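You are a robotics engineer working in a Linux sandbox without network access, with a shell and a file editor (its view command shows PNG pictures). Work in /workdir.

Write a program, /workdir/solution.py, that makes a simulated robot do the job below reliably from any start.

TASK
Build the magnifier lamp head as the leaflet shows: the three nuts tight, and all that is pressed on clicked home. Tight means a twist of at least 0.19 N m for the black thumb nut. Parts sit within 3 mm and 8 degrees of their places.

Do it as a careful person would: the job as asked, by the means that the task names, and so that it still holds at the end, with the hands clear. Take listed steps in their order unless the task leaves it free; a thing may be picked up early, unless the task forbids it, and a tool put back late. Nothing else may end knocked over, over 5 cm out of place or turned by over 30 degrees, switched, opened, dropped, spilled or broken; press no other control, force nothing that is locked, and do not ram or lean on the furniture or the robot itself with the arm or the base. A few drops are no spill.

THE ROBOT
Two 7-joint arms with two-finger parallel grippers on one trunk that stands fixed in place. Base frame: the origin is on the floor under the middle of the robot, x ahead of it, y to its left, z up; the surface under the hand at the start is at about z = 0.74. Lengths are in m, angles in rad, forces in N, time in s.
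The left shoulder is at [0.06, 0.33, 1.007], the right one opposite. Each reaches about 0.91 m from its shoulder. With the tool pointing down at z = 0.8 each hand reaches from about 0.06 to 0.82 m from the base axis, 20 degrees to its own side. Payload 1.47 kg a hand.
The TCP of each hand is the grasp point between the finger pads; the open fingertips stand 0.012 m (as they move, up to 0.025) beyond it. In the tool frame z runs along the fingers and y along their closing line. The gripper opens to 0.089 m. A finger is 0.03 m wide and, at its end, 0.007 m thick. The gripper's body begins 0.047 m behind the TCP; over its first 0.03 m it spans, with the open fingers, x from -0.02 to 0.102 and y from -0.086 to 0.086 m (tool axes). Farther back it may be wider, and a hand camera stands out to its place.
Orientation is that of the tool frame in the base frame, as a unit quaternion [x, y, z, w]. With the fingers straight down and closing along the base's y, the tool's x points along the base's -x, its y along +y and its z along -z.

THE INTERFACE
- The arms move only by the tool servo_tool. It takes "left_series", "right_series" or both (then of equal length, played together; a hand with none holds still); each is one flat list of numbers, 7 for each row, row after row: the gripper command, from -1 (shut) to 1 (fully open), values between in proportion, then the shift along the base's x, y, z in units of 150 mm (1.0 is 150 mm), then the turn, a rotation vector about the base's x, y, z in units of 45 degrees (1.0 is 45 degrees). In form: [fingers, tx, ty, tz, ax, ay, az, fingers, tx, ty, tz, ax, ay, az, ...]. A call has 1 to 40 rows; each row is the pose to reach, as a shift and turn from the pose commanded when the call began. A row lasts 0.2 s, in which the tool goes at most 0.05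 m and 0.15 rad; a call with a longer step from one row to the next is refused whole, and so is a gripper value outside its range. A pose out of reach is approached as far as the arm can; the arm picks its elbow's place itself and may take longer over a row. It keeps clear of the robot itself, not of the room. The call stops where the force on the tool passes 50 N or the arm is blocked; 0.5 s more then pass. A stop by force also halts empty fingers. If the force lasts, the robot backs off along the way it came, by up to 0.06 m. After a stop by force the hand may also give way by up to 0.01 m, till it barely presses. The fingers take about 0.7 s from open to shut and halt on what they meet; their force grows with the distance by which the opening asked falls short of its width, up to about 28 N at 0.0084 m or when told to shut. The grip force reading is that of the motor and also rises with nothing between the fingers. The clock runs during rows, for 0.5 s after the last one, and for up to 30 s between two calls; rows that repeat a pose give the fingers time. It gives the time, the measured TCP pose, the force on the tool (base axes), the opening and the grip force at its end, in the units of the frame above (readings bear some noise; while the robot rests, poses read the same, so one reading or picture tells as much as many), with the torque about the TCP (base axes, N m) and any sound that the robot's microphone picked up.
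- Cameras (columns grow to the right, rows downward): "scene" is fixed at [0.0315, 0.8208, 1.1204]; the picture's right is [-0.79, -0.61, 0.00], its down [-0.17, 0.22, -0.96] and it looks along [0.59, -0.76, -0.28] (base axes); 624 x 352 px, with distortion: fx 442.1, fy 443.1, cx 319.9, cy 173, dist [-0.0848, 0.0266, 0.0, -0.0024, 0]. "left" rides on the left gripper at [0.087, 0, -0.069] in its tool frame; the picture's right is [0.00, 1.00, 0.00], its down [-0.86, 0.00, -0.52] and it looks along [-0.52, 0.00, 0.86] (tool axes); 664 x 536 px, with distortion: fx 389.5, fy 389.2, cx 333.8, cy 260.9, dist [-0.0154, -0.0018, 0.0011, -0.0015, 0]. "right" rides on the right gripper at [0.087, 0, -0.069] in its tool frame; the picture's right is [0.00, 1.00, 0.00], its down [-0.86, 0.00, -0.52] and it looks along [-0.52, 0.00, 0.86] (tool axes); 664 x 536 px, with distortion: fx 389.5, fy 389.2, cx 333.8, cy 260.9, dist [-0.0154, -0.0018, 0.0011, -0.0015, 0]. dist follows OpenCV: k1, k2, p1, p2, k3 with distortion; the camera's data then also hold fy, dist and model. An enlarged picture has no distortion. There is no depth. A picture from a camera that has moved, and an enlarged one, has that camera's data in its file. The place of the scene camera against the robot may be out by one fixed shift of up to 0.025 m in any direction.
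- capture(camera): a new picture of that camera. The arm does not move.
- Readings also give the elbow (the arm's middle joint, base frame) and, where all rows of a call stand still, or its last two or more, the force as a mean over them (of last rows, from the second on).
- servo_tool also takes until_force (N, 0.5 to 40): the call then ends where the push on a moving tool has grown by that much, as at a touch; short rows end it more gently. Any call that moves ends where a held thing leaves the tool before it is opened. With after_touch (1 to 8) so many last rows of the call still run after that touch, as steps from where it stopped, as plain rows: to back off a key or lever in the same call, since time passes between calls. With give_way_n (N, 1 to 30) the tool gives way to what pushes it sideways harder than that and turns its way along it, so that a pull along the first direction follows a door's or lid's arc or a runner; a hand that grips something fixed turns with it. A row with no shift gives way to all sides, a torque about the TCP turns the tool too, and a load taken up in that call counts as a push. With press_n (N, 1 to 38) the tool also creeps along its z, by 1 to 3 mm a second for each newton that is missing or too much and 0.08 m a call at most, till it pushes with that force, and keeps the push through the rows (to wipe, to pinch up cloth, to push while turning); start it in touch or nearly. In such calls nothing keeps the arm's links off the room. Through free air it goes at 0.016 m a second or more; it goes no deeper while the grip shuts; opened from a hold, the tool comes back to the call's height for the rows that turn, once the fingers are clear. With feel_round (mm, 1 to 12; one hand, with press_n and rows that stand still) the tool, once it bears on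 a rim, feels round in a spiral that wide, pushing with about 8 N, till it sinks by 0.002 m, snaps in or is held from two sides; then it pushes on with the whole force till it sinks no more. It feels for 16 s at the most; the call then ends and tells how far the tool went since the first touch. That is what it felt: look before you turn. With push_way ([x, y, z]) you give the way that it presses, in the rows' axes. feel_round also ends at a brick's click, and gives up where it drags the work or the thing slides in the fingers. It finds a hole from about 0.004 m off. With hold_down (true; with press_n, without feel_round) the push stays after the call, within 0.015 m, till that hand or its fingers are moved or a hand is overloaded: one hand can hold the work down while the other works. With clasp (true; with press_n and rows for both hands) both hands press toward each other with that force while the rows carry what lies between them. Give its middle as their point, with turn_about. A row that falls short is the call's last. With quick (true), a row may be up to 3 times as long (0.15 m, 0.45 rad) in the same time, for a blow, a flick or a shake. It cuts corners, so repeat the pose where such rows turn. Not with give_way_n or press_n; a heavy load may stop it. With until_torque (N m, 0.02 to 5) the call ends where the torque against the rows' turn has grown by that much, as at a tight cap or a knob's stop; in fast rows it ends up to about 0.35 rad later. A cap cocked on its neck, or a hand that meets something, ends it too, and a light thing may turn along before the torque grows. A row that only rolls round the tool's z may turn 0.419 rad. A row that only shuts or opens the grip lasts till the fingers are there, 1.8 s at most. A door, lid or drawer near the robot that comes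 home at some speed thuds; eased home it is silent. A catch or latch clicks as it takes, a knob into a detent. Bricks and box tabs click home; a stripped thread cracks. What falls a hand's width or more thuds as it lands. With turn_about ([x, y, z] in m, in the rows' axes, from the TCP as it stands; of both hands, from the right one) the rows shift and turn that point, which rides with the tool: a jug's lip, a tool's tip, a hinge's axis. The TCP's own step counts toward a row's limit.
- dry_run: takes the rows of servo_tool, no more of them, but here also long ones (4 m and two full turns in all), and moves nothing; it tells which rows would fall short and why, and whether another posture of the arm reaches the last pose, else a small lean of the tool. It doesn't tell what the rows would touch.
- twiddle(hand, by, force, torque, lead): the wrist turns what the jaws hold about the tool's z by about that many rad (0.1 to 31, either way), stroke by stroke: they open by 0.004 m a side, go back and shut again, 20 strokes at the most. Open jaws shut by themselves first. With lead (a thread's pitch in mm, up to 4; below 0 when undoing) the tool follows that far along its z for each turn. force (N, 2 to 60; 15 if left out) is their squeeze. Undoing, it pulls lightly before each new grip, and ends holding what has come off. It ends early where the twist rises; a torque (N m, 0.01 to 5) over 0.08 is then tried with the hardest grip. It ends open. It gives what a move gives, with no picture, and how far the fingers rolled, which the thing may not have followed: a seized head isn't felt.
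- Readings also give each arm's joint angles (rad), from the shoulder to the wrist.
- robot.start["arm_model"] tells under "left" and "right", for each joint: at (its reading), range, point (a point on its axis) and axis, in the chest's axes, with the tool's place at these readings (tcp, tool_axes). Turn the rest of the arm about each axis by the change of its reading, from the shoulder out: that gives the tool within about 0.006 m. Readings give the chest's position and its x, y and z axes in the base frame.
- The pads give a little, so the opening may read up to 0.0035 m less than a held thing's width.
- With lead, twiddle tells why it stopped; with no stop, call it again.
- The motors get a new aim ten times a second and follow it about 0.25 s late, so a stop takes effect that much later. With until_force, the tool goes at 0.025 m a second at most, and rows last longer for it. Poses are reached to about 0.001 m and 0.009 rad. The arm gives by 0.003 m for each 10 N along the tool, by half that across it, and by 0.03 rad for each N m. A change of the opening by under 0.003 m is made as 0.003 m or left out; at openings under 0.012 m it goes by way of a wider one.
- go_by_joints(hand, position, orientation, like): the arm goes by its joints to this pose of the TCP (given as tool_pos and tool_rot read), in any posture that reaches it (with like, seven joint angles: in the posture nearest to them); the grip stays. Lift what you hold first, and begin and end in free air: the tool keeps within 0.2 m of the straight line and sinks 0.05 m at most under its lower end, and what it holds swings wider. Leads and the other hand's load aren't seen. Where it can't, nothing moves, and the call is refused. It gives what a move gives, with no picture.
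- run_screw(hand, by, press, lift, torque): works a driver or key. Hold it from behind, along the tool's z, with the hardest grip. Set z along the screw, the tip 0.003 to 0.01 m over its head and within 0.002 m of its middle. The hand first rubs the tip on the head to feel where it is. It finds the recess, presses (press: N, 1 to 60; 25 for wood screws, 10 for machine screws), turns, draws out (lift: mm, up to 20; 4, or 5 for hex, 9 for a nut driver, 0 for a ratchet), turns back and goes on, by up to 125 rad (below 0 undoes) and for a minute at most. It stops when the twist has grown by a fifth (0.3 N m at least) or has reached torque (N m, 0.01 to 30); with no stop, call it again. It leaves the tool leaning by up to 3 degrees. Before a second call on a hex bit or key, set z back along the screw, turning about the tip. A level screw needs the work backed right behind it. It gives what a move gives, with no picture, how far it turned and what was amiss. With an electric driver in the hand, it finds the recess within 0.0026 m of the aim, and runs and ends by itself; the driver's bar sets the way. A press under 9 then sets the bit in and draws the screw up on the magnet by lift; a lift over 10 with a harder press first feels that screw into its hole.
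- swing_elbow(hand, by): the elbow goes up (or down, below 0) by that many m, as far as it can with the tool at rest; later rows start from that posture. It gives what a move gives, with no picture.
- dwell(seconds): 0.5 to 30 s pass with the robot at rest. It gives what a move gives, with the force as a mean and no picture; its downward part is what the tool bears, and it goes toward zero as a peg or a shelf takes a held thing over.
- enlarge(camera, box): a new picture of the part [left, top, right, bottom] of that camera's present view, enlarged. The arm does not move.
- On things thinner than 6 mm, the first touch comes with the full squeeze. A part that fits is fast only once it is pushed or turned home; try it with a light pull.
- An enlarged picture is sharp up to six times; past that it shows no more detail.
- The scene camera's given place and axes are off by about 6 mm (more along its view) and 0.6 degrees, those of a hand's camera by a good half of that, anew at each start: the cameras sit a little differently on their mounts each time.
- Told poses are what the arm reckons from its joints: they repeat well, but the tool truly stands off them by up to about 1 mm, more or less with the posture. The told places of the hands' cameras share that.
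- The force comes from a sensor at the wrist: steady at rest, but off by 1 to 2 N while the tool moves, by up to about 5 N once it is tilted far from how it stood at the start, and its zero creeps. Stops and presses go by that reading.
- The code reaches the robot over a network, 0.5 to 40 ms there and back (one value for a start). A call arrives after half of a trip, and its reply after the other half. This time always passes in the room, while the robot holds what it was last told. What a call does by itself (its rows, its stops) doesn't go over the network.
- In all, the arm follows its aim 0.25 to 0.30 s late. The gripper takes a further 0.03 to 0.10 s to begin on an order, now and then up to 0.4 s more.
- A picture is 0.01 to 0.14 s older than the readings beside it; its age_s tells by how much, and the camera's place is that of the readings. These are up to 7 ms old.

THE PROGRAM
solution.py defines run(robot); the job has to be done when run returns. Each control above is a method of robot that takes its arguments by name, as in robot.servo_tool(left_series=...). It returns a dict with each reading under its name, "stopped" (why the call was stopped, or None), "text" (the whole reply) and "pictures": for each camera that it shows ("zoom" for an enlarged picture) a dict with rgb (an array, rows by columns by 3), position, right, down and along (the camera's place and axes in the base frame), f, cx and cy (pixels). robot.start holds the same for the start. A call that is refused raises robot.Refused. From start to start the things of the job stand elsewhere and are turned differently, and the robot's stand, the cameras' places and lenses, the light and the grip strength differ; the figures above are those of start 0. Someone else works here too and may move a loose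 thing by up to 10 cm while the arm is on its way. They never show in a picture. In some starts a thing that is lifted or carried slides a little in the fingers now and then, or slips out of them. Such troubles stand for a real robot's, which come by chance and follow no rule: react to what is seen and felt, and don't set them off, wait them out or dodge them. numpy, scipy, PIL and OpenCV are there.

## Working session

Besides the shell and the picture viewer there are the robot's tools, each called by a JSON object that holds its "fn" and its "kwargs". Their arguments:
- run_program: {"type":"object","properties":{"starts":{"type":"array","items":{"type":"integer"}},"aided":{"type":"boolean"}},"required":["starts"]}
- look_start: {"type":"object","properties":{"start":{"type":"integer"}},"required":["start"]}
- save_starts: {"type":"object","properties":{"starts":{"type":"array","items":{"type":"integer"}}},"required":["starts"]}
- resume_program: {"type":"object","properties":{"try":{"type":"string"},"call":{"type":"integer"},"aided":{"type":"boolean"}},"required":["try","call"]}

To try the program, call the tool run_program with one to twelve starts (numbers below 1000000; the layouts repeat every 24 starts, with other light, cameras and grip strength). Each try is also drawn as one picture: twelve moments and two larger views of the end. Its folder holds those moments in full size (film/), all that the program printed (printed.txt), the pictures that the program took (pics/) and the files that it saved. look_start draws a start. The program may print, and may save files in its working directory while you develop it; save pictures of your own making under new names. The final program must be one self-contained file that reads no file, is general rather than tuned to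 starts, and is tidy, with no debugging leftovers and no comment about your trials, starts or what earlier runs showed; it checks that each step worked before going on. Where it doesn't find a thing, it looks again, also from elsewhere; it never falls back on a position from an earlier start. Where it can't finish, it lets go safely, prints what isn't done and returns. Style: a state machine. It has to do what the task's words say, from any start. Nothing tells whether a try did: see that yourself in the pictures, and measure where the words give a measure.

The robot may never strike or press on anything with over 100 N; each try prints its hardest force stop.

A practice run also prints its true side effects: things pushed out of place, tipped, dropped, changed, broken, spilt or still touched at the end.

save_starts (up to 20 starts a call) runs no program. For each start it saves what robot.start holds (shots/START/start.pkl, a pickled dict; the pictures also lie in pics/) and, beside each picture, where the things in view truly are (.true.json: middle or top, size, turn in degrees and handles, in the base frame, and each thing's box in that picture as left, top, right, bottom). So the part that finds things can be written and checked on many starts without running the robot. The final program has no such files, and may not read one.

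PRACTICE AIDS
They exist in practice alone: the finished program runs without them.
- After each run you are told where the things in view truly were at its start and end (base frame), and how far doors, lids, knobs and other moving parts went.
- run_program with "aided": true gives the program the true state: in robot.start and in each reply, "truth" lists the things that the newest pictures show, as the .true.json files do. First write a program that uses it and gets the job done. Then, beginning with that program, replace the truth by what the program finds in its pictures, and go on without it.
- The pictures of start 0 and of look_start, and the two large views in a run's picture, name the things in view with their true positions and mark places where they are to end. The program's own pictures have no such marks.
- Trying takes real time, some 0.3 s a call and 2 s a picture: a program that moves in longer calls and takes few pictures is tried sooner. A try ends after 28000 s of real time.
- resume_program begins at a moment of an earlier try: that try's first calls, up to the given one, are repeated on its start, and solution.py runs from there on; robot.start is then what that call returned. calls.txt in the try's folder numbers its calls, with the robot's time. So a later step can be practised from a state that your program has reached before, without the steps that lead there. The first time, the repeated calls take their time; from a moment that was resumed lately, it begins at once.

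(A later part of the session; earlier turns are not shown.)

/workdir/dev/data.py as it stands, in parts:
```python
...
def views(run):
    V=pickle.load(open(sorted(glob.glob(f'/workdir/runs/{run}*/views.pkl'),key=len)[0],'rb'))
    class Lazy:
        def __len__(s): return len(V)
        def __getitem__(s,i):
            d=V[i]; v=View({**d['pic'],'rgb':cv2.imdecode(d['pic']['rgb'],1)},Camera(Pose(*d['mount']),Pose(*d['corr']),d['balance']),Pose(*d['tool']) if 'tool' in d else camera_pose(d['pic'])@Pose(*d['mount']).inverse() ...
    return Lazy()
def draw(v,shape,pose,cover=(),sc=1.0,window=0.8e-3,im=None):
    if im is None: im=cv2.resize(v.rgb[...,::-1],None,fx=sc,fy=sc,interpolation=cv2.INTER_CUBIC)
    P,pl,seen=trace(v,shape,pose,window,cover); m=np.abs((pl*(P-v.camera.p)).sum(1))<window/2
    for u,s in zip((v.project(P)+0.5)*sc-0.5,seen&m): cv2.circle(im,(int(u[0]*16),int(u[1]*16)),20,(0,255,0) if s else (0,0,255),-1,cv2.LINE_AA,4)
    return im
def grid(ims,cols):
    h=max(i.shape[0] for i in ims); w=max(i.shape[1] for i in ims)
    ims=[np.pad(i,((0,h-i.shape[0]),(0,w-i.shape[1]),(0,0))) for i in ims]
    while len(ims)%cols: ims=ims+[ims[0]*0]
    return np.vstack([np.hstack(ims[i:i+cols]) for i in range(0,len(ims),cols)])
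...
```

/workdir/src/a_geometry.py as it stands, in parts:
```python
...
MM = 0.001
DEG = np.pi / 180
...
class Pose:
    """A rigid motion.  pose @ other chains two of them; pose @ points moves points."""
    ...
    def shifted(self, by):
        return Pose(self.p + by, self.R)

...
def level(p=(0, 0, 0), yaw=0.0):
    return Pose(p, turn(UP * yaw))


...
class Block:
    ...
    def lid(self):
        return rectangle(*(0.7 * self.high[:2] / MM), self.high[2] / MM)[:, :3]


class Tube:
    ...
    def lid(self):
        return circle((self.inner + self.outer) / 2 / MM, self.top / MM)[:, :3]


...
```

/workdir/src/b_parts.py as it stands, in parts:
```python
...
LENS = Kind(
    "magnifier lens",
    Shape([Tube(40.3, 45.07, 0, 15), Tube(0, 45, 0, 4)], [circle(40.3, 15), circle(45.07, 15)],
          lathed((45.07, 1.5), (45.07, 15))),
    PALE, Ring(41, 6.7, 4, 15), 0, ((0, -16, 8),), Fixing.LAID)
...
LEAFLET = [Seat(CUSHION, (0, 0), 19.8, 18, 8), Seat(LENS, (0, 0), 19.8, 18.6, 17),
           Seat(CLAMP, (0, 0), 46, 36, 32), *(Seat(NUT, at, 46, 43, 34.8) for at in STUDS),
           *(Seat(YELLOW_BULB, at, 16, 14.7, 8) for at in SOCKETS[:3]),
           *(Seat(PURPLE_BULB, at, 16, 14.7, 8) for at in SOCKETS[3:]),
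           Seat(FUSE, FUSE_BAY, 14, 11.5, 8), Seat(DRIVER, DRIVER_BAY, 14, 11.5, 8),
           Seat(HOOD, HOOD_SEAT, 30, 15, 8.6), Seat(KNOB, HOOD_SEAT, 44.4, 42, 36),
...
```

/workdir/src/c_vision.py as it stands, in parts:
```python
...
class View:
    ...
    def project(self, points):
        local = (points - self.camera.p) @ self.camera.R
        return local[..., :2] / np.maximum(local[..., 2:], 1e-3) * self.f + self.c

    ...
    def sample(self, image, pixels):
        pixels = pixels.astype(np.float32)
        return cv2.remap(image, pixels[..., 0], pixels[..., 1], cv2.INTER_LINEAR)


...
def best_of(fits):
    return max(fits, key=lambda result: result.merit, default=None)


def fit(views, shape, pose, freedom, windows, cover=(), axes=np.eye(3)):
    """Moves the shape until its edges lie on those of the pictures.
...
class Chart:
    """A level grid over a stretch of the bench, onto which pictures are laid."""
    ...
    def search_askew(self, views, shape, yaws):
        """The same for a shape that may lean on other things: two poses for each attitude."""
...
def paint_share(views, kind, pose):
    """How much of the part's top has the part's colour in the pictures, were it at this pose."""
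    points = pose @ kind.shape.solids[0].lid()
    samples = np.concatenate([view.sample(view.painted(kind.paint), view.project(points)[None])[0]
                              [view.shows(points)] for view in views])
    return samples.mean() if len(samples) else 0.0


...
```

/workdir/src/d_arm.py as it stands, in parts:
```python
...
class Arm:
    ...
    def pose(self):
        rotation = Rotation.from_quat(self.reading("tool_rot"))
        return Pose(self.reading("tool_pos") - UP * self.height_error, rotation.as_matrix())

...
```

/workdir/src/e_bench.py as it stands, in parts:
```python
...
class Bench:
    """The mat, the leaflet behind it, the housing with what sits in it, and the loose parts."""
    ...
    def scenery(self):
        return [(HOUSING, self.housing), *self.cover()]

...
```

```bash
cd /workdir; cat src/f_plans.py; cat dev/data.py dev/show.py dev/lg.sh dev/ed.py; ls dev; ls runs | tail -30
```

```text
# ---------------------------------------------------------------------------------------------
# The choice of grasps
# ---------------------------------------------------------------------------------------------

SPINS = np.arange(24) * 15 * DEG
PICK_PITCHES = np.array([-10, -5, 0, 5, 12, 22, 35, 48]) * DEG
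PITCH_RANGE = -12 * DEG, 72 * DEG
TOPPLE_LIMIT = 24 * DEG
NUT_WIDTH = 24 * MM
STROKE = 64 * DEG
TOOL_BODY = Shape([Block((-20, -50, -77), (20, 50, -47)), Block((-32, -50, -120), (35, 50, -77)),
                   Block((60, -25, -95), (105, 25, -47)), Block((-57, -25, -120), (-31, 25, -78)),
                   *(Tube(0, 48, z - 30, z) for z in range(-120, -300, -30))])


@functools.lru_cache(maxsize=None)
def tool_points(*gaps):
    """Points all over the tool, with its fingers at each of these openings."""
    return np.concatenate([TOOL_BODY.skin(16 * MM),
                           *(block.skin(max(4 * MM, (block.high - block.low).min() / 2))
                             for gap in gaps for block in fingers(gap).solids)])


def fingertips(width, play):
    """Points round the ends of the fingers while they close on this width."""
    return np.array([(x * MM, side * (gap / 2 + out * MM), tip_length(gap) - back * MM)
                     for side in (1, -1) for gap, out in ((width, 0), (width + play, 7))
                     for x in range(-16, 17, 8) for back in (0, 12)])


def tool_at(corner, pitch, gap):
    """The tool's pose with the low corner of its fingertips at this point."""
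    R = attitude(0.0, pitch)
    return Pose(corner - R @ (-16 * MM, 0, tip_length(gap)), R)


@dataclass
class Plan:
    """How an arm takes a thing, and what then.

    It goes to its seat with this spin, or else is set down where the finishers can take it.
    """
    arm: Arm
    thing: Thing
    grasp: Pose
    width: float
    opening: float
    merit: float
    spin: float = None
    release_pitch: float = 0.0
    finishers: list = None

    @property
    def pick(self):
        """The tool's pose at the thing; it leans a little where the arm is too short otherwise."""
        tool = self.thing.pose @ self.grasp
        lean = np.clip((7 * MM - self.arm.slack(tool)) / WRIST_BEHIND, 0, 5 * DEG)
        if self.thing.kind.small or not lean:
            return tool
        tip = tool @ (UP * tip_length(self.width))
        R = turn(np.cross(heading(azimuth(self.arm.wrist(tool))), UP) * lean)
        return Pose(tip + R @ (tool.p - tip), R @ tool.R)


def shortlist(plans):
    """The best few plans of each arm, best first."""
    tried = collections.Counter()
    for plan in sorted(plans, key=lambda plan: -plan.merit):
        tried[plan.arm] += 1
        if tried[plan.arm] <= 6:
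            yield plan


class Planner:
    def __init__(self, bench, arms):
        self.bench, self.arms = bench, arms
        self.balked = set()

    def rate(self, arm, tool, gaps, but=None, least=1 * MM):
        """From 0 to 2 for a pose in reach and clear of things, else minus infinity."""
        comfort = arm.comfort(tool)
        if comfort < 0:
            return -np.inf
        twists = arm.twist_at(tool) + DEG * np.array([-30, 0, 30])
        if tool.R[2, 2] > -0.75 and self.bench.wrist_clearance(
                np.array([arm.wrist_joint(tool, twist) for twist in twists])) < 0:
            return -np.inf
        clearance = self.bench.clearance(tool @ tool_points(*gaps), but)
        return comfort + min(clearance / (5 * MM), 1) if clearance >= least else -np.inf

    def at_seat(self, seat, spin, grasp, height):
        return self.bench.housing @ seat.pose(height) @ level(yaw=spin) @ grasp

    def at_nut(self, seat, flip, swing=0.0):
        """The tool's pose round a nut, outward of it so that the fingers swing past the collar."""
        grasp = Pose((10 * MM, 0, tip_length(NUT_WIDTH)), attitude(flip))
        return self.at_seat(seat, azimuth(seat.at) + swing, grasp, seat.home + 6.7)

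    def seatings(self, arm, seat, thing):
        """For each of the kind's grips: its grasp, its width, and its rating at each spin."""
        kind = seat.kind
        for pitch, *corner in kind.grips:
            width, point = kind.body.reach(corner)
            grasp = tool_at(point, pitch * DEG, width)
            spins = SPINS[::12] if kind.symmetry == 2 else SPINS
            ratings = {spin: self.rate(arm, self.at_seat(seat, spin, grasp, seat.clear_at),
                                       (width, width + kind.letting_go), thing) - pitch / 50
                       for spin in spins}
            yield grasp, width, {spin: r for spin, r in ratings.items() if r > -np.inf}

    def to_seat(self, thing, seat, favourite):
        """The best plan that takes an upright thing straight to its seat, if there is one."""
        kind, plans, self.balked = thing.kind, [], set()
        if thing.pose.tilt > (6 if kind.small else 40) * DEG:
            return None
        for arm in self.arms:
            for grasp, width, seatings in self.seatings(arm, seat, thing):
                spins = SPINS[::12] if kind.symmetry == 2 else SPINS
                for spin in spins if seatings else ():
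                    plan = Plan(arm, thing, level(yaw=spin) @ grasp, width, width + 11 * MM, 0.0)
                    pick = plan.pick
                    rating = self.rate(arm, pick, (width, plan.opening), thing, 1.5 * MM)
                    options = [
                        (there - 0.25 * abs(arm.twist_at(pick) - arm.twist_at(
                            self.at_seat(seat, other, grasp, seat.entered))), other - spin)
                        for other, there in seatings.items() if rating > -np.inf
                        if not kind.symmetry or abs(wrap((other - spin) * kind.symmetry)) < 0.01]
                    if options:
                        there, plan.spin = max(options)
                        plan.merit = rating + there + arm.slack(pick) + 0.7 * (arm is favourite)
                        plans.append(plan)
        self.balked = {plan.arm for plan in plans}
        return next((plan for plan in shortlist(plans) if plan.arm.can_reach(
            [plan.pick, self.at_seat(seat, plan.spin, plan.grasp, seat.entered)])), None)

    def loose_grasps(self, thing, play):
        """Families of grasps from which the thing can be set down again.

        Gives for each whether the thing then stands, and its plans without an arm, best first.
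        """
        shape, up = thing.kind.shape, thing.pose.R[2]
        aside, deep = (grid.ravel() * MM for grid in
                       np.meshgrid(np.arange(-17.5, 18, 2.5), np.arange(-4, 14, 1.0)))
        shifts = np.column_stack([aside, 0 * aside, deep])
        bands = 10 * np.round(aside / (7.5 * MM)) + np.round(deep / (6 * MM))
        holds = [hold for hold in thing.kind.body.holds(up) if abs(hold.axis @ up) < 0.4]
        for hold, sign, pitch in itertools.product(holds, (1, -1), PICK_PITCHES):
            y = sign * hold.axis
            down = np.cross(y, np.cross(y, up))
            z = turn(y * pitch) @ down / np.linalg.norm(down)
            tip = UP * tip_length(hold.width)
            R = np.transpose([np.cross(y, z), y, z])
            base = Pose(hold.contacts.mean(axis=0) - R @ tip, R)
            inside = base.inverse() @ hold.contacts - tip - shifts[:, None]
            touching = (abs(inside[..., 0]) < 15 * MM) & (inside[..., 2] < -2 * MM)
            cover = touching.mean(axis=1)
            depth = -(inside[..., 2] * touching).sum(axis=1) / np.maximum(touching.sum(axis=1), 1)
            tips = base @ (fingertips(hold.width, play) + shifts[:, None])
            ends = thing.pose @ tips
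            above = np.minimum(self.bench.above_ground(ends), tips[..., 2] - hold.floor)
            room = np.where(cover > 0.15, above.min(axis=1) - 0.8 * MM, 0)
            if thing.kind.small:
                near = self.bench.room(ends[room > 0].reshape(-1, 3), thing)
                room[room > 0] = np.minimum(room[room > 0], near.reshape(-1, ends.shape[1]).min(1))
            merits = (np.minimum(cover / 0.6, 1) + np.minimum(depth / (12 * MM), 0.5)
                      + np.minimum(room / (7 * MM), 0.3) - abs(aside) / 0.05 - abs(pitch) / 1.75)
            for quarters in (0, 1, -1) if abs(y[2]) < 0.5 else (None,):
                wanted = pitch if quarters is None else wrap(pitch_of(R) - quarters * np.pi / 2)
                release = np.clip(wanted, *PITCH_RANGE)
                upward = attitude(0.0, release)[2]
                foot = (base.inverse() @ shape.points @ upward).min() - shifts @ upward
                lowest = (tool_points(hold.width) @ upward).min()
                usable = np.flatnonzero((room > 1 * MM) & (lowest - foot > 2 * MM))
                if abs(wanted - release) < TOPPLE_LIMIT and len(usable):
                    order = usable[np.argsort(-merits[usable])]
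                    firsts = order[np.sort(np.unique(bands[order], return_index=True)[1])]
                    yield quarters == 0, [
                        Plan(None, thing, base @ Pose(shifts[i]), hold.width, hold.width + play,
                             merits[i] - 2 * abs(wanted - release), release_pitch=release)
                        for i in firsts]

    def feasible(self, arm, family):
        """Those plans of a family that the arm can carry out."""
        for plan in (replace(plan, arm=arm) for plan in family):
            gaps, least = (plan.width, plan.opening), 0.15 * (plan.opening - plan.width)
            plan.merit += self.rate(arm, plan.pick, gaps, plan.thing, least) / 2
            if plan.merit > -np.inf:
                yield plan

    def finishers(self, thing, seat):
        """The arms that can get to the seat with the thing."""
        return [arm for arm in self.arms
                if any(ratings for *_, ratings in self.seatings(arm, seat, thing))]

    def to_rest(self, thing, finishers):
        """The best plan that sets the thing down where and how these arms can take it better."""
        finishers = [arm for arm in finishers if arm not in self.balked] or finishers
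        for play in (10 * MM, 4.5 * MM):
            families = sorted(self.loose_grasps(thing, play), key=lambda pair: -pair[1][0].merit)
            for stands in (True, False):
                plans = []
                for (upright, family), arm in itertools.product(families, self.arms):
                    if upright == stands and len(plans) < 60:
                        plans += itertools.islice(self.feasible(arm, family), 2)
                for plan in shortlist(plans):
                    plan.finishers, pick = finishers, [plan.pick]
                    if plan.arm.can_reach(pick) and next(self.rests(plan, pick), None):
                        return plan
        return None

    def rests(self, plan, before=()):
        """Poses of the tool that set the thing on a free spot within the finishers' reach."""
        arm, thing, shape = plan.arm, plan.thing, plan.thing.kind.shape
        spots, spare = self.bench.free_spots(thing)
        stretch = np.min([np.linalg.norm((spots - other.shoulder)[:, :2], axis=1)
                          for other in plan.finishers], axis=0)
        cost = (np.linalg.norm(spots - thing.middle, axis=1) - 5 * spare
                + 5 * np.maximum(stretch - 0.62, 0) + 5 * np.maximum(0.3 - stretch, 0))
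        twist, asked, choices = arm.twist_at(plan.pick), 0, []
        for index in np.argsort(cost)[:150]:
            if any(apart(spots[index], other) < 0.03 for other in choices):
                continue
            choices.append(spots[index])
            options = []
            for yaw in SPINS:
                tool = Pose(R=attitude(yaw, plan.release_pitch))
                held = tool @ plan.grasp.inverse()
                tool.p = (spots[index] - (held @ shape.middle) * (1, 1, 0)
                          - UP * (held @ shape.points)[:, 2].min())
                outward = heading(azimuth(spots[index] - arm.shoulder))
                rating = self.rate(arm, tool, (plan.width, plan.opening), thing, 4 * MM)
                options.append((rating - 0.15 * abs(arm.twist_at(tool) - twist)
                                + 0.7 * held.R[:, 2] @ outward, yaw, tool))
            for rating, _, tool in sorted(options, reverse=True)[:9:4]:
                if rating > 0.5:
                    if arm.can_reach([*before, tool]):
                        yield tool
                    asked += 1
            if asked > 8:
                return

    def drags(self, thing):
        """Short ways along which the thing can slide, first those toward room and easy reach."""
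        bench, shape, options = self.bench, thing.kind.shape, []
        halo = np.concatenate([circle(shape.radius / MM + out, z, count=16)[:, :3]
                               for out in (0, 6, 12) for z in (-3, 8)]) + thing.middle

        def leeway(drag):
            points = thing.pose @ shape.points + drag
            return min(bench.room(points, thing).min(), bench.above_ground(points).min(), 0)

        least = leeway(0) - 2 * MM
        for angle in SPINS:
            for drag in np.arange(5, 45, 5)[:, None] * MM * heading(angle):
                if leeway(drag) < least or not bench.on_table(thing.middle + drag - (0.01, 0, 0)):
                    break
                stretch = min(apart(thing.middle + drag, arm.shoulder) for arm in self.arms)
                options.append((np.mean(bench.room(halo + drag, thing) > 0) + np.linalg.norm(drag)
                                - 2 * abs(stretch - 0.5), len(options), drag))
        return [drag for *_, drag in sorted(options, reverse=True)]

    def for_nudge(self, thing):
        """An arm, its pose with shut fingertips on the thing's top, and a way to drag it."""
        points = thing.pose @ thing.kind.shape.points
        top = points[points[:, 2] > points[:, 2].max() - 1 * MM].mean(axis=0)
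        options = []
        for arm, twist, x, y in itertools.product(self.arms, SPINS, (0, 8, 15), (0, -6, 6)):
            tool = arm.vantage(top, twist, tip_length(0.0)) @ Pose((x * MM, y * MM, 0))
            rating = self.rate(arm, tool, (0.0,), thing) - x / 20 - abs(y) / 10
            if rating > -np.inf:
                options.append((rating, len(options), arm, tool))
        for drag, (*_, arm, tool) in itertools.product(self.drags(thing)[:40],
                                                       sorted(options, reverse=True)[:20]):
            if all(self.rate(arm, tool.shifted(part * drag), (0.0,), thing) > -np.inf
                   for part in (1, 0.5)) and arm.can_reach([tool]):
                return arm, tool, drag
        raise Trouble(f"no hand can take or move the {thing.kind.name}")

    def for_press(self, thing, seat, arms):
        """An arm, and its pose with the fingertips on the seated part's top."""
        kind, options = seat.kind, []
        top = UP * kind.shape.solids[0].lid()[0, 2]
        for arm, pitch, spin in itertools.product(arms, (0, 12, 24, 36), SPINS):
            corner = top - (0 if pitch else 16 * MM, 0, 0)
            tool = self.at_seat(seat, spin, tool_at(corner, pitch * DEG, kind.straddle), seat.home)
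            rating = self.rate(arm, tool, (kind.straddle,), thing, 2 * MM)
            options.append((rating - pitch / 30 - 0.1 * abs(arm.twist_at(tool) - arm.twist)
                            + 0.5 * (arm is arms[0]), len(options), arm, tool))
        for rating, _, arm, tool in sorted(options, reverse=True)[:8]:
            if rating > -np.inf and arm.can_reach([tool]):
                return arm, tool
        raise Trouble(f"no hand can press the {kind.name} home")

    def for_drawing_near(self):
        """A small shift of the housing that lets a hand stand upright over each stud.

        It leaves room for the fingers at the loose parts, as far as that can be.
        """
        studs = [self.at_nut(seat, 0.0).p for seat in LEAFLET if seat.kind is NUT]
        others = [thing.obstacle() for thing in self.bench.things
                  if not self.bench.in_housing(thing.middle)]
        options = []
        for length, angle in itertools.product(np.arange(0, 42, 2) * MM, SPINS):
            shift = length * heading(angle)
            slack = min(max(arm.slack(Pose(stud + shift, attitude(0.0))) for arm in self.arms)
                        for stud in studs)
            if slack > (12 * MM if length else 8 * MM):
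                if not length:
                    return None
                skin = self.bench.housing.shifted(shift) @ HOUSING.skin(0.015)
                rooms = [shape.distance(pose.inverse() @ skin).min() for shape, pose in others]
                crowding = sum(max(20 * MM - room, 0) + 3 * max(4 * MM - room, 0) for room in rooms)
                options.append((length + 2 * crowding, angle, shift))
        if not options:
            raise Trouble("the housing is out of reach")
        return min(options)[2]
import pickle,glob,sys,time,numpy as np,cv2,os
np.set_printoptions(precision=1,suppress=True,linewidth=190)
for f in sorted(glob.glob('/workdir/src/[a-z]_*.py')): exec(compile(open(f).read(),f,'exec'))
def views(run):
    V=pickle.load(open(sorted(glob.glob(f'/workdir/runs/{run}*/views.pkl'),key=len)[0],'rb'))
    class Lazy:
        def __len__(s): return len(V)
        def __getitem__(s,i):
            d=V[i]; v=View({**d['pic'],'rgb':cv2.imdecode(d['pic']['rgb'],1)},Camera(Pose(*d['mount']),Pose(*d['corr']),d['balance']),Pose(*d['tool']) if 'tool' in d else camera_pose(d['pic'])@Pose(*d['mount']).inverse(),d['gap']); v.d=d; return v
    return Lazy()
def draw(v,shape,pose,cover=(),sc=1.0,window=0.8e-3,im=None):
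    if im is None: im=cv2.resize(v.rgb[...,::-1],None,fx=sc,fy=sc,interpolation=cv2.INTER_CUBIC)
    P,pl,seen=trace(v,shape,pose,window,cover); m=np.abs((pl*(P-v.camera.p)).sum(1))<window/2
    for u,s in zip((v.project(P)+0.5)*sc-0.5,seen&m): cv2.circle(im,(int(u[0]*16),int(u[1]*16)),20,(0,255,0) if s else (0,0,255),-1,cv2.LINE_AA,4)
    return im
def grid(ims,cols):
    h=max(i.shape[0] for i in ims); w=max(i.shape[1] for i in ims)
    ims=[np.pad(i,((0,h-i.shape[0]),(0,w-i.shape[1]),(0,0))) for i in ims]
    while len(ims)%cols: ims=ims+[ims[0]*0]
    return np.vstack([np.hstack(ims[i:i+cols]) for i in range(0,len(ims),cols)])
SH={k.name:k.shape for k in KINDS}; SH['housing']=HOUSING
# show.py run scale cols n1 n2 ... : views with their fits drawn (suffix r = raw)
exec(open('/workdir/dev/data.py').read())
V=views(sys.argv[1]); sc=float(sys.argv[2]); ims=[]
for a in sys.argv[4:]:
    n=int(a.rstrip('r')); v=V[n]; im=cv2.resize(v.rgb[...,::-1],None,fx=sc,fy=sc,interpolation=cv2.INTER_AREA)
    if not a.endswith('r'):
        last={}
        for m in range(max(0,n-3),n+1):
            for who,ns,name,p,R in V[m].d.get('fits',[]):
                if n in ns: last[name]=Pose(p,R)
        for name,p in last.items(): draw(v,SH[name],p,sc=sc,im=im)
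    im=np.ascontiguousarray(im[::-1,::-1]); cv2.putText(im,f"{n} {v.d['state']}",(3,14),0,0.5,(0,255,255),1); ims.append(im)
cv2.imwrite('/tmp/a.png',grid(ims,int(sys.argv[3])))
#!/bin/bash
# lg.sh run from to
awk -v a=${2:-0} -v b=${3:-99999} '$1>=a && $1<=b' /workdir/runs/$1/log.txt | grep -v "CHOOSE\|DRAW_NEAR\|DECIDE\|RECOVER\|CALIBRATE\|TICK_OFF\|fit pick\|fit recognise\|stopped in row.*TOUCH" | sed 's/np.float64//g; s/array//g; s/  */ /g; s/elbow/e/' | cut -c1-${4:-190}
import glob
def rep(a,b,n=1):
    hits=[f for f in glob.glob('/workdir/src/*.py') if a in open(f).read()]
    assert len(hits)==1,(len(hits),a[:80])
    s=open(hits[0]).read(); assert s.count(a)==n,(s.count(a),a[:80])
    open(hits[0],'w').write(s.replace(a,b))
def between(a,b,new):
    hits=[f for f in glob.glob('/workdir/src/*.py') if a in open(f).read()]
    assert len(hits)==1,(len(hits),a[:80])
    s=open(hits[0]).read(); assert s.count(a)==1,a
    i=s.index(a); j=s.index(b,i+1) if b else len(s)
    open(hits[0],'w').write(s[:i]+new+s[j:])
askew.py
awk.py
build.sh
cal.pkl
cal0.npy
calchk.py
collect.py
data.py
dims.py
ed.py
faults.py
geo.py
hooks.py
layouts.py
lg.sh
m1.py
m2.py
m3.py
m4.py
m5.py
mkresume.py
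mkset.py
moves.py
nutmap.py
probe_t.py
set.pkl
show.py
small.pkl
smalls.py
stackfaults.py
stock.py
t1.py
t2.py
t3.py
t4.py
t5.py
t6.py
t7.py
t8.py
top.py
tplan.py
trec.py
036_start12
037_start1
037_start10
037_start12
037_start2
037_start3
037_start4
037_start6
037_start7
037_start8
038_start0
038_start10
038_start12
038_start13
038_start14
038_start15
038_start5
038_start7
038_start8
038_start9
039_start0
040_start0
040_start1
040_start11
040_start14
040_start2
040_start4
040_start6
040_start7
040_start9
```

```bash
cd /workdir; cat src/d_arm.py
```

```text
# ---------------------------------------------------------------------------------------------
# The arms
# ---------------------------------------------------------------------------------------------

WIDE_OPEN = 0.0888
TRAVEL_Z = 0.862
LOAD_Z = 0.82
WRIST_BEHIND = 0.2468
WRIST_ASIDE = 0.076
WRIST_RADIUS = 0.064
WRIST_REACH = 0.649
TWIST_LIMIT = 175 * DEG
CRAMPED = 110 * DEG
COMPLIANCE = np.array([[0.3, 0, 0.18], [0, 0.22, 0], [0.18, 0, 0.48]]) * MM  # outward, aside, up


class Trouble(Exception):
    """A move or a look did not come out as it had to."""


class Arm:
    """One arm with its gripper and its camera."""

    def __init__(self, robot, side, readings):
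        self.robot, self.side, self.readings = robot, side, readings
        self.sign = 1 if side == "left" else -1
        self.height_error = 0.0
        chest = Pose(readings["chest position"], np.transpose(readings["chest axes"]))
        self.shoulder = chest @ readings["arm_model"][side]["point"][0]
        picture = readings["pictures"][side]
        self.camera = Camera(self.pose.inverse() @ camera_pose(picture))
        self.frame = View(picture, self.camera, self.pose, self.gap)
        self.first_pose, self.first_joints = self.pose, self.reading("joint angles")
        self.partner = None
        self.opening = WIDE_OPEN
        self.idle_force, self.idle_torque = np.zeros(3), 0.0
        self.stopped = None
        self.snapped = False
        self.at_rest = True

    def reading(self, name):
        return np.array(self.readings[f"{self.side}_{name}"], float)

    @property
    def pose(self):
        rotation = Rotation.from_quat(self.reading("tool_rot"))
        return Pose(self.reading("tool_pos") - UP * self.height_error, rotation.as_matrix())

    @property
    def gap(self):
        return float(self.reading("finger_gap"))

    @property
    def force(self):
        return self.reading("contact_force")

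    @property
    def torque(self):
        """The torque on the tool about the upright through its TCP."""
        return self.reading("torque")[2]

    @property
    def twist(self):
        """The last joint's angle, counted anticlockwise from above."""
        return self.sign * float(self.reading("joint angles")[6])

    # What the arm can reach

    def wrist(self, pose):
        return pose.p - WRIST_BEHIND * pose.R[:, 2] - self.shoulder

    def slack(self, pose):
        """How much farther the arm could stretch with the tool at this pose."""
        along, out = pose.R[:, 2], self.wrist(pose)
        across = np.linalg.norm(out - (out @ along) * along)
        return WRIST_REACH - np.hypot(across - WRIST_ASIDE, out @ along)

    def neutral_yaw(self, pose):
        """About the yaw at which the last joint stands in the middle of its range."""
        forearm = heading(azimuth(self.wrist(pose))) - 0.3 * UP
        return azimuth(turn(-lean_and_yaw(pose.R)[0]) @ forearm)

    def twist_at(self, pose):
        return wrap(lean_and_yaw(pose.R)[1] - self.neutral_yaw(pose))

    def wrist_joint(self, pose, twist):
        """Where the wrist's middle is, which lies to one side of the tool's axis."""
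        return pose @ (-WRIST_ASIDE * heading(twist) - WRIST_BEHIND * UP)

    def comfort(self, pose):
        """At least 0 where the pose is in reach; 1 where it is far from all limits."""
        return min(1.0, (self.slack(pose) - 4 * MM) / 0.04,
                   (np.hypot(*self.wrist(pose)[:2]) - 0.1) / 0.1,
                   (TWIST_LIMIT - 15 * DEG - abs(self.twist_at(pose))) / (70 * DEG))

    def can_reach(self, goals):
        """Asks the robot whether the hand can travel to these poses one after the other."""
        self.partner.park()
        corners = [self.pose, self.overhead(self.pose)]
        for goal in goals:
            corners += [self.overhead(goal), goal, self.overhead(goal)]
        path = self.path(corners[:-1], stride=0.3, swing=0.8)[:40]
        try:
            reply = self.robot.dry_run(**self.series(path, self.pose))
        except self.robot.Refused:
            return False
        return "fall short" not in reply["text"]

    # Paths

    def drawn_in(self, pose, slack):
        """The pose, moved toward the shoulder until the arm has this much slack."""
        return pose.shifted(heading(azimuth(self.wrist(pose))) * min(self.slack(pose) - slack, 0))

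    def overhead(self, pose):
        """The nearest pose in reach at the height for travelling."""
        if pose.p[2] >= TRAVEL_Z:
            return pose
        raised = pose.at_height(TRAVEL_Z + 0.04 * (pose.R[2, 2] > -0.6))
        return self.drawn_in(raised, min(self.slack(pose), 8 * MM))

    def path(self, corners, stride=0.045, swing=0.14):
        """Poses from corner to corner, turning the way that keeps the last joint in its range."""
        poses, twist = [], self.twist
        for a, b in zip(corners, corners[1:]):
            (lean_a, yaw_a), (lean_b, yaw_b) = lean_and_yaw(a.R), lean_and_yaw(b.R)
            swivel = wrap(self.neutral_yaw(b) - self.neutral_yaw(a))
            roll = wrap(twist + yaw_b - yaw_a - swivel) - twist + swivel
            twist += roll - swivel
            count = max(np.linalg.norm(b.p - a.p) / stride,
                        np.hypot(1.2 * np.linalg.norm(lean_b - lean_a), roll) / swing, 1)
            poses += [Pose(a.p + t * (b.p - a.p),
                           turn(lean_a + t * (lean_b - lean_a)) @ attitude(yaw_a + t * roll))
                      for t in np.linspace(0, 1, int(np.ceil(count)) + 1)[1:]]
        return poses

    def rows(self, steps):
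        fingers = float(np.clip(2 * self.opening / WIDE_OPEN - 1, -1, 1))
        return {f"{self.side}_series": [float(value) for shift, rotation in steps for value in
                                        (fingers, *(shift / 0.15), *(rotation / (np.pi / 4)))]}

    def still(self, rows):
        return self.rows([(np.zeros(3), np.zeros(3))] * rows)

    def series(self, path, start):
        """The rows of a path, whose turns go on smoothly past half a turn."""
        steps, last = [], np.zeros(3)
        for pose in path:
            short = turn_vector(pose.R @ start.R.T)
            long = short * (1 - 2 * np.pi / max(np.linalg.norm(short), 1e-9))
            last = min(short, long, key=lambda vector: np.linalg.norm(vector - last))
            steps.append((pose.p - start.p, last))
        return self.rows(steps)

    # Moves

    def servo(self, series, **options):
        reply = self.robot.servo_tool(**series, **options)
        self.readings.update(reply)
        self.stopped, self.at_rest = reply["stopped"], False
        self.listen(reply)

    def listen(self, reply):
        heard = reply["text"].partition("heard")[2].partition("\n")[0]
        self.snapped = self.snapped or "snap" in heard or "click" in heard

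    def rest(self):
        """Waits until the arm stands still, so that readings and pictures agree."""
        if not self.at_rest:
            reply = self.robot.dwell(seconds=0.5)
            self.readings.update(reply)
            self.listen(reply)
            self.at_rest = True

    def follow(self, path, **options):
        """Runs a path in calls of at most 40 rows and less than half a turn each."""
        start = self.pose
        while path:
            turns = [np.linalg.norm(turn_vector(pose.R @ start.R.T)) for pose in path[:40]]
            count = next((i for i, angle in enumerate(turns) if angle > 2.9), len(turns))
            self.servo(self.series(path[:count], start), **options)
            if self.stopped:
                return
            start, path = path[count - 1], path[count:]

    def move(self, goal, stride=0.045, **options):
        self.follow(self.path([self.pose, goal], stride), **options)

    def shift(self, by, stride=0.045, **options):
        self.move(self.pose.shifted(by), stride, **options)

    def miss(self, goal):
        return (np.linalg.norm(goal.p - self.pose.p),
                np.linalg.norm(turn_vector(goal.R @ self.pose.R.T)))

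    def is_at(self, goal):
        distance, angle = self.miss(goal)
        return not self.stopped and distance < 0.02 and angle < 0.1

    def expect(self, goal):
        if not self.is_at(goal):
            raise Trouble(f"the {self.side} hand did not get where it was sent")

    def rise(self):
        """Goes up to the height for travelling, straight up at first."""
        here = self.pose
        if here.p[2] < TRAVEL_Z - 4 * MM:
            clear = here.at_height(min(here.p[2] + 0.025, TRAVEL_Z))
            self.follow(self.path([here, clear], 0.013) + self.path([clear, self.overhead(here)]))
            self.expect(self.overhead(here))

    def straighten(self):
        """Rises, and brings a tool that leans far upright without rolling it."""
        self.rise()
        if self.pose.R[2, 2] > -0.8:
            upright = Pose(self.pose.p, attitude(lean_and_yaw(self.pose.R)[1]))
            self.move(self.drawn_in(upright, 0.03))
        if np.abs(self.reading("joint angles")[[0, 2, 4]]).max() > CRAMPED:
            self.unwind()

    def unwind(self):
        """Gets the arm out of a cramped posture, back into the one in which it began."""
        self.move(Pose(self.first_pose.p, self.pose.R))
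        self.readings.update(self.robot.go_by_joints(
            hand=self.side, position=self.first_pose.p.tolist(), like=self.first_joints.tolist(),
            orientation=Rotation.from_matrix(self.first_pose.R).as_quat().tolist()))

    def travel(self, goal):
        """Up, across at a safe height, and down to the goal."""
        self.rise()
        above = self.overhead(goal)
        self.move(above)
        if not self.is_at(above):
            self.unwind()
            self.move(above)
        self.expect(above)
        if goal.R[2, 2] < -0.8 and abs(wrap(self.twist - self.twist_at(self.pose))) > 14 * DEG:
            self.readings.update(self.robot.swing_elbow(hand=self.side, by=0.15))
        if goal.p[2] < TRAVEL_Z:
            self.move(goal)
            self.expect(goal)

    def settle(self, goal, within=0.3 * MM):
        """Corrects the tool's place until it is this near to the goal, as seen from above."""
        for attempt in range(7):
            self.rest()
            off = apart(self.pose.p, goal.p) - within - attempt * 0.04 * MM
            distance, angle = self.miss(goal)
            if off < 0 and distance < within + 0.7 * MM and angle < 0.6 * DEG:
                return
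            self.move(goal)
        if distance > 3 * MM or angle > 2 * DEG:
            raise Trouble(f"the {self.side} hand does not settle")

    def approach(self, goal, stride=4 * MM):
        """Goes to a pose close to things, and stops at once if it touches any."""
        for _ in range(3):
            self.move(goal, stride, until_force=5)
            if not self.stopped:
                break
        if self.miss(goal)[0] > (1.5 if self.stopped else 6) * MM:
            raise Trouble(f"the {self.side} hand is held up on its way")

    def touch_down(self, depth, force):
        """Sinks by this much at the most, until the tool meets this force; tells if it did."""
        self.shift(-UP * depth, 1.5 * MM, until_force=force)
        self.rest()
        return self.stopped is not None

    @property
    def outward(self):
        return heading(azimuth(self.wrist(self.pose)))

    def push(self, forces):
        """Presses down with one force after the other until something snaps, and then eases off.

        An arm that presses also bends outward, so it aims inward and gives way sideways.
        """
        for force in forces:
            if not self.snapped:
                self.servo(self.still(4), press_n=force, give_way_n=3,
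                           push_way=(-UP - 0.27 * self.outward).tolist())
        self.unload()

    def unload(self):
        """Gives way to the force on the tool until little of it is left."""
        axes = level(yaw=azimuth(self.outward)).R
        for _ in range(3):
            if np.linalg.norm(self.force) > 3.5:
                self.shift(0.8 * axes @ COMPLIANCE @ axes.T @ self.force)

    def grip(self, opening):
        self.opening = opening
        self.servo(self.still(1))

    def roll(self, angle, pace=0.41, **options):
        """Turns the tool about its own axis; above 0 is anticlockwise as seen from above."""
        parts = np.linspace(0, 1, int(np.ceil(abs(angle) / pace)) + 1)[1:]
        self.servo(self.rows([(0 * UP, -self.pose.R[:, 2] * angle * t) for t in parts]), **options)

    def feel_height(self, point):
        """Corrects the told height by touching a point whose height is known."""
        goal = self.vantage(point, self.twist, tip_length(0.0))
        self.opening = 0.0
        self.travel(self.overhead(goal))
        self.approach(goal.shifted(UP * 7 * MM), 0.01)
        if not self.touch_down(14 * MM, 3):
            raise Trouble(f"the {self.side} hand does not feel the mat")
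        self.height_error += self.pose.p[2] - goal.p[2] + 16 * MM * abs(goal.R[2, 0])
        self.rise()
        self.opening = WIDE_OPEN

    def park(self):
        home = self.shoulder + (0.25, 0.12 * self.sign, 0.0)
        if np.linalg.norm(self.pose.p - home) > 0.02:
            twist = np.clip(self.twist, -100 * DEG, 100 * DEG)
            self.travel(Pose(home, attitude(azimuth(home - self.shoulder) + twist)))

    # Looks

    def look(self, centre=None, radius=None):
        """A picture of the whole view, or an enlarged one of a ball about this centre."""
        self.rest()
        frame = self.frame
        height, width = frame.rgb.shape[:2]
        box = np.array([0.0, 0.0, width, height])
        if centre is not None:
            point = (self.pose @ self.camera.mount @ self.camera.correction).inverse() @ centre
            half = np.minimum(frame.f * radius / point[2] * np.array([width / height, 1]),
                              box[2:] / 2)
            middle = np.clip(point[:2] / point[2] * frame.f + frame.c, half, box[2:] - half)
            box = np.concatenate([middle - half, middle + half])
        reply = self.robot.enlarge(camera=self.side, box=[int(round(edge)) for edge in box])
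        return View(reply["pictures"]["zoom"], self.camera, self.pose, self.gap)

    def vantage(self, point, twist, distance):
        """A pose in reach whose tool axis runs through the point, leaning as little as it can."""
        outward = azimuth(point - self.shoulder)
        for lean in np.arange(0, 50, 4) * DEG:
            R = turn(np.cross(heading(outward), UP) * lean) @ attitude(outward + twist)
            pose = Pose(point - distance * R[:, 2], R)
            if self.slack(pose.at_height(max(pose.p[2], TRAVEL_Z))) > 12 * MM:
                break
        return pose

    def look_round(self, point, radius, distance=0.085, twists=(-115, 0, 115)):
        """Enlarged pictures of a point from several sides."""
        twists = np.multiply(twists, DEG)[::1 if self.twist < 0 else -1]
        self.rise()
        self.opening = WIDE_OPEN
        self.travel(self.vantage(point, twists[0], distance))
        views = [self.look(point, radius)]
        for step in np.diff(twists):
            self.roll(step)
            views.append(self.look(point, radius))
        return views
```

```bash
cd /workdir; grep -n "recognise\|TROUBLE\|sits\|stock\|REOPEN" runs/040_start9/log.txt | sed 's/np.float64//g; s/array//g; s/  */ /g' | cut -c1-230 | tail -32; python3 dev/show.py 040_start9 0.6 3 83r 84r 85r 95r 96r 97r
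```

```text
90: 353.0 recognise thumb nut [59, 60, 61] (([ 551.3, -155.3, 757.2]), 1.2, (0.4)) was [ 547.1 -155.8 755. ] TRUE [ 551. -155. 757.] T0 y20.0 0.9s
142: 657.0 REOPEN thumb nut #503 r tw -56/-58 elbow 1.10 [ 0.5 -0.1 0.1]
146: 666.5 recognise clamp ring [71, 72, 73] (([627.9, -19.9, 789.7]), 2.4, (0.1)) was [627.8 -19.7 788.2] TRUE [622. -29. 790.] T2 y150.0 0.4s
148: 666.5 sits False 0.4 33.5 2.4
151: 681.5 recognise clamp ring [74, 75, 76] (([626.3, -20.7, 790.1]), 2.3, (0.0)) was [627.9 -19.9 789.7] TRUE [622. -29. 790.] T2 y150.0 0.4s
153: 681.5 sits False 0.2 33.7 2.3
177: 1044.5 recognise clamp ring [79, 80, 81] (([628.4, -19.6, 790. ]), 2.2, (0.2)) was [626.3 -20.7 790.1] TRUE [623. -29. 790.] T2 y150.0 0.4s
179: 1044.5 sits False 0.4 33.6 2.2
188: 1072.4 REOPEN clamp ring #801 r tw 66/71 elbow 1.24 [-0.1 0.3 -0.1]
192: 1081.9 recognise magnifier lens [83, 84, 85] None was [628.3 -19.1 774.6] TRUE [625. -17. 776.] T2 y-64.0 2.8s
193: 1081.9 TROUBLE the magnifier lens is not where it was
197: 1128.7 stock [86, 87, 88, 89, 90, 91, 92, 93] clamp (680,-299) neck h(817,86) diffus(746,268) thumb (588,-309) thumb (607,-181) thumb (640,-399) thumb (550,-64) thumb (535,41) thumb (552,21) thumb (571,-109) thumb (628,87) th
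202: 1161.7 recognise magnifier lens [95, 96, 97] None was [627. -19.9 774.4] TRUE [625. -17. 776.] T2 y-64.0 2.9s
204: 1161.7 REOPEN magnifier lens #851 l tw -98/-115 elbow 1.15 [ 0.1 0.8 -0.6]
209: 1174.2 recognise cushion ring [98, 99, 100] None was [626.9 -20.1 762.8] TRUE [628. -20. 762.] T0 y-152.0 2.9s
211: 1174.2 TROUBLE no cushion ring is in sight
215: 1222.9 stock [101, 102, 103, 104, 105, 106, 107, 108] clamp (680,-299) neck h(817,86) diffus(745,268) thumb (588,-307) thumb (642,-400) thumb (607,-181) thumb (537,-70) thumb (870,464) thumb (600,-36) thumb (552,23) thumb (63
220: 1264.3 recognise cushion ring [110, 111, 112] None was [628.4 -18.8 762.5] TRUE [628. -20. 762.] T0 y-152.0 2.6s
222: 1264.3 REOPEN cushion ring #904 r tw 100/115 elbow 1.18 [ 0.1 0.6 -0.5]
224: 1264.3 TROUBLE no cushion ring is in sight
228: 1314.0 stock [113, 114, 115, 116, 117, 118, 119, 120] clamp (680,-299) neck h(817,86) diffus(745,268) thumb (588,-309) thumb (640,-399) thumb (607,-181) thumb (561,-102) thumb (814,464) thumb (549,-66) thumb (552,21) thumb (5
233: 1354.2 recognise cushion ring [122, 123, 124] None was [626.6 -20. 762.5] TRUE [628. -20. 762.] T0 y-152.0 2.7s
235: 1354.2 REOPEN cushion ring #946 l tw 101/115 elbow 1.16 [ 0.9 -0.6 0.5]
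237: 1354.2 TROUBLE no cushion ring is in sight
242: 1401.6 stock [125, 126, 127, 128, 129, 130, 131, 132] clamp (680,-299) neck h(817,86) diffus(745,268) thumb (607,-180) thumb (588,-309) thumb (640,-399) thumb (535,39) thumb (532,-61) thumb (550,21) thumb (570,-106) thumb (59
247: 1439.7 recognise cushion ring [134, 135, 136] None was [628.4 -18.9 762.4] TRUE [628. -20. 762.] T0 y-152.0 2.6s
249: 1439.7 REOPEN cushion ring #989 r tw 100/115 elbow 1.17 [ 0.1 0.6 -0.5]
251: 1439.7 TROUBLE no cushion ring is in sight
255: 1486.8 stock [137, 138, 139, 140, 141, 142, 143, 144] clamp (680,-299) neck h(817,86) diffus(745,268) thumb (588,-307) thumb (642,-400) thumb (607,-181) thumb (868,464) thumb (595,-30) thumb (534,-69) thumb (561,-102) thumb (
260: 1526.6 recognise cushion ring [146, 147, 148] None was [626.8 -20.1 762.6] TRUE [628. -20. 762.] T0 y-152.0 2.6s
262: 1526.6 REOPEN cushion ring #1031 l tw 105/115 elbow 1.16 [ 0.8 -0.4 0.3]
264: 1526.6 TROUBLE no cushion ring is in sight
```

View /tmp/a.png

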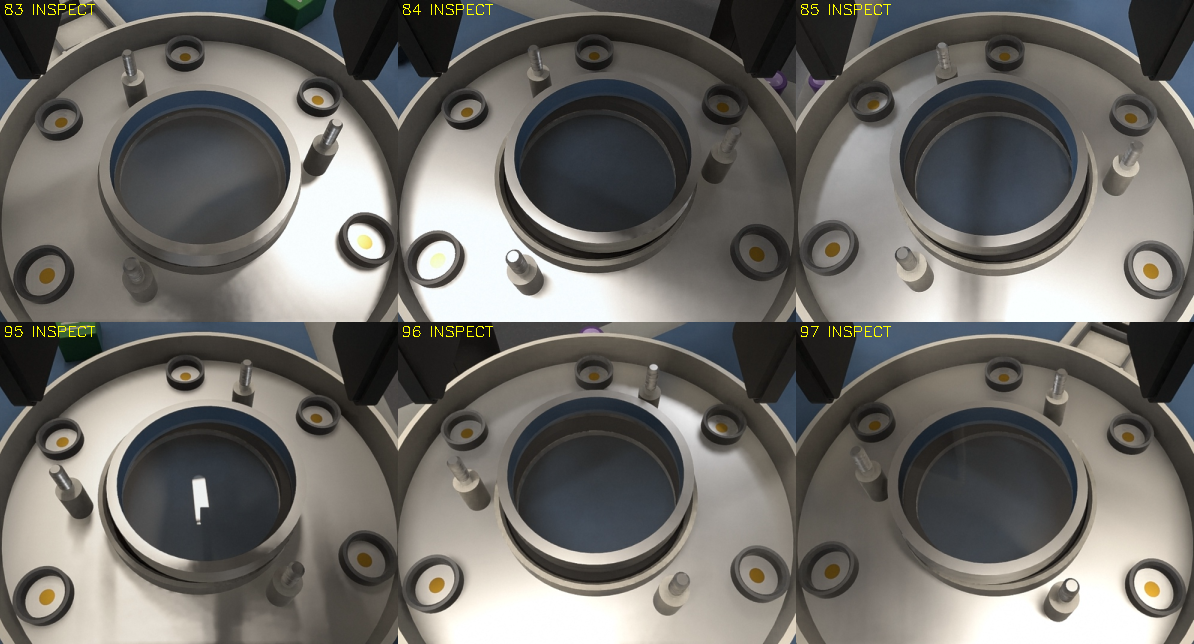

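```bash
cd /workdir; cat > /tmp/t.py <<'E'
exec(open('/workdir/dev/data.py').read())
V=views('040_start9')
for ns in ((83,84,85),(95,96,97)):
    vs=[V[n] for n in ns]
    h=[f for f in vs[0].d['fits'] if f[2]=='housing'][-1]; H=level(h[3],Pose(h[3],h[4]).yaw)
    b=Bench(H); b.seated[LEAFLET[0]]=LEAFLET[0].pose()
    seat=LEAFLET[1]; kind=LENS
    for height in np.arange(seat.home, seat.mouth + 2, 3):
        r=fit(vs, kind.shape, b.housing @ seat.pose(height), (2, 2, 3, 4, 4, 3),(3, 2, 1.5, 1, 0.8, 0.7), b.scenery())
        print(ns,height,r.matched,r.visible,r.pose@kind.shape.middle*1e3,round(r.pose.tilt/DEG,1),paint_share(vs,kind,r.pose))
    for w in ((6,5,4,3, 2, 1.5, 1, 0.8, 0.7),):
        r=fit(vs, kind.shape, b.housing @ seat.pose(18.5), (7,7,6,7,7,10),w, b.scenery())
        print(ns,'wide',r.matched,r.visible,r.pose@kind.shape.middle*1e3,round(r.pose.tilt/DEG,1),paint_share(vs,kind,r.pose),[paint_share([v],kind,r.pose) for v in vs])
        for v in vs:
            P=v.project(r.pose@kind.shape.solids[0].lid())[None]
            hsv=v.sample(v.hsv,P)[0]; print(np.percentile(hsv[:,1],[10,50,90]).round(2).tolist(),(np.percentile(hsv[:,2],[10,50,90])/np.percentile(v.hsv[::4,::4,2],60)).round(2).tolist())
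E
python3 /tmp/t.py
```

```text
(83, 84, 85) 17.0 173 417 [628.6 -19.8 772.7] 5.3 0.47932264
(83, 84, 85) 20.0 106 432 [628.9 -19.3 776.7] 1.8 0.6142036
(83, 84, 85) wide 169 418 [629.1 -19.3 772.7] 5.9 0.46373156 [np.float32(0.6669108), np.float32(0.38183594), np.float32(0.3424479)]
[0.02, 0.09, 0.1] [0.56, 1.19, 1.65]
[0.06, 0.13, 0.4] [0.38, 0.68, 1.43]
[0.03, 0.09, 0.36] [0.34, 0.48, 1.06]
(95, 96, 97) 17.0 117 432 [627.5 -20.4 773.3] 1.7 0.4585029
(95, 96, 97) 20.0 104 432 [626.9 -20.4 776.6] 0.6 0.62590194
(95, 96, 97) wide 124 415 [627.2 -20.3 770.9] 2.5 0.42443168 [np.float32(0.49863687), np.float32(0.25), np.float32(0.5246582)]
[0.03, 0.07, 0.44] [0.36, 0.89, 1.92]
[0.04, 0.12, 0.39] [0.36, 0.42, 1.04]
[0.05, 0.1, 0.4] [0.39, 0.78, 1.67]
```

```bash
cd /workdir; cat > /tmp/t.py <<'E'
exec(open('/workdir/dev/data.py').read())
V=views('040_start9'); ims=[]
for ns in ((83,84,85),(95,96,97)):
    vs=[V[n] for n in ns]
    h=[f for f in vs[0].d['fits'] if f[2]=='housing'][-1]; H=level(h[3],Pose(h[3],h[4]).yaw); print(ps:=H.p*1e3)
    print([ (t['name'],t['centre'],t['tilt']) for t in vs[0].d['truth'] if 'lens' in t['name'] or 'cushion' in t['name'] or 'housing' in t['name']])
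    b=Bench(H); b.seated[LEAFLET[0]]=LEAFLET[0].pose()
    seat=LEAFLET[1]; kind=LENS; rs=[]
    for dx,dy in itertools.product((-8,-4,0,4,8),repeat=2):
        r=fit(vs, kind.shape, (b.housing @ seat.pose(19)).shifted((dx*MM,dy*MM,0)), (4, 4, 3, 4, 4, 3),(3, 2, 1.5, 1, 0.8, 0.7), b.scenery())
        rs.append(r)
    for r in sorted(rs,key=lambda r:-r.merit)[:4]:
        print(ns,r.matched,r.visible,r.pose@kind.shape.middle*1e3,round(r.pose.tilt/DEG,1),paint_share(vs,kind,r.pose))
    r=best_of(rs); ims+=[draw(v,kind.shape,r.pose,b.scenery(),0.7) for v in vs]
    span = kind.shape.radius + 0.04; m=r.pose.p
    chart = Chart(m[:2] - span, m[:2] + span)
    for p in chart.search_askew(vs,kind.shape,np.zeros(1))[:10]:
        r=fit(vs, kind.shape, p, (7, 7, 6, 7, 7, 10), (6, 5, 4, 3, 2, 1.5, 1, 0.8, 0.8),b.scenery())
        print('  askew',p@kind.shape.middle*1e3,round(p.tilt/DEG,1),round(paint_share(vs,kind,p),2),'->',r.matched,r.visible,r.pose@kind.shape.middle*1e3,round(r.pose.tilt/DEG,1),round(paint_share(vs,kind,r.pose),2))
cv2.imwrite('/tmp/a.png',grid(ims,3))
E
python3 /tmp/t.py
```

```text
[628.4 -19.5 749.9]
[('cushion ring', [0.628, -0.02, 0.762], 0), ('magnifier lens', [0.625, -0.017, 0.776], 2)]
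(83, 84, 85) 337 432 [625.3 -17.6 775.7] 2.7 0.9906345
(83, 84, 85) 336 432 [625.3 -17.6 775.7] 2.7 0.990587
(83, 84, 85) 122 432 [629.2 -19.8 775.3] 1.7 0.52267796
(83, 84, 85) 118 432 [629.4 -15.2 776.1] 0.6 0.63675267
  askew [626.4 -19.1 771. ] 0.0 0.72 -> 178 418 [625.9 -18.3 773.4] 2.6 0.8
  askew [624.6 -16.8 764.8] 11.4 0.46 -> 116 347 [625.2 -17.5 765.2] 9.2 0.43
  askew [624.6 -21.3 764.8] 11.4 0.51 -> 127 381 [624.8 -21.  766.6] 10.2 0.54
  askew [628.1 -16.8 764.8] 11.4 0.56 -> 139 389 [627.4 -16.6 767.9] 10.7 0.61
  askew [623.4 -17.5 764.8] 11.4 0.43 -> 123 321 [623.8 -16.3 764.7] 9.8 0.48
  askew [626.4 -20.6 764.8] 11.4 0.59 -> 136 281 [624.9 -21.1 764.5] 14.3 0.58
  askew [625.1 -15.3 764.8] 11.4 0.28 -> 146 337 [623.7 -16.3 765.3] 11.2 0.3
  askew [625.9 -20.5 773. ] 22.9 0.51 -> 94 346 [626.5 -21.2 773.1] 23.3 0.45
  askew [625.9 -17.6 773. ] 22.9 0.58 -> 116 372 [624.3 -18.1 771.4] 19.4 0.63
  askew [623.3 -16.1 773. ] 22.9 0.57 -> 110 363 [623.6 -16.8 770.3] 18.1 0.62
[626.9 -20.1 750.3]
[('cushion ring', [0.628, -0.02, 0.762], 0), ('magnifier lens', [0.625, -0.017, 0.776], 2)]
(95, 96, 97) 389 432 [623.8 -18.2 776.2] 2.3 0.9722222
(95, 96, 97) 389 432 [623.8 -18.2 776.2] 2.3 0.9722222
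(95, 96, 97) 122 432 [628.  -20.6 776.1] 1.9 0.5016954
(95, 96, 97) 119 432 [627.1 -13.  777.3] 1.6 0.52822536
  askew [624.9 -19.7 771. ] 0.0 0.62 -> 186 409 [624.7 -18.7 771.2] 4.9 0.65
  askew [627.9 -18.2 764.8] 11.4 0.29 -> 133 309 [627.9 -17.3 763.6] 9.2 0.28
  askew [623.1 -17.4 774.8] 11.4 0.77 -> 163 412 [623.  -17.9 773.7] 7.3 0.79
  askew [623.1 -19.  764.8] 11.4 0.42 -> 119 368 [623.9 -18.4 765.6] 8.7 0.42
  askew [629.6 -17.4 764.8] 11.4 0.42 -> 149 390 [629.6 -17.1 765.3] 5.6 0.39
  askew [626.6 -19.  769.8] 11.4 0.63 -> 176 405 [625.4 -18.8 769.1] 8.2 0.63
  askew [624.9 -15.2 769.8] 11.4 0.35 -> 108 414 [624.3 -14.5 769.6] 8.9 0.3
  askew [623.3 -16.2 773. ] 22.9 0.55 -> 99 336 [623.7 -16.6 769.2] 19.7 0.51
  askew [624.4 -18.2 773. ] 22.9 0.51 -> 146 429 [623.1 -17.9 774.5] 19.5 0.58
  askew [624.8 -16.7 773. ] 22.9 0.48 -> 103 377 [624.8 -18.  772.1] 18.1 0.54
```

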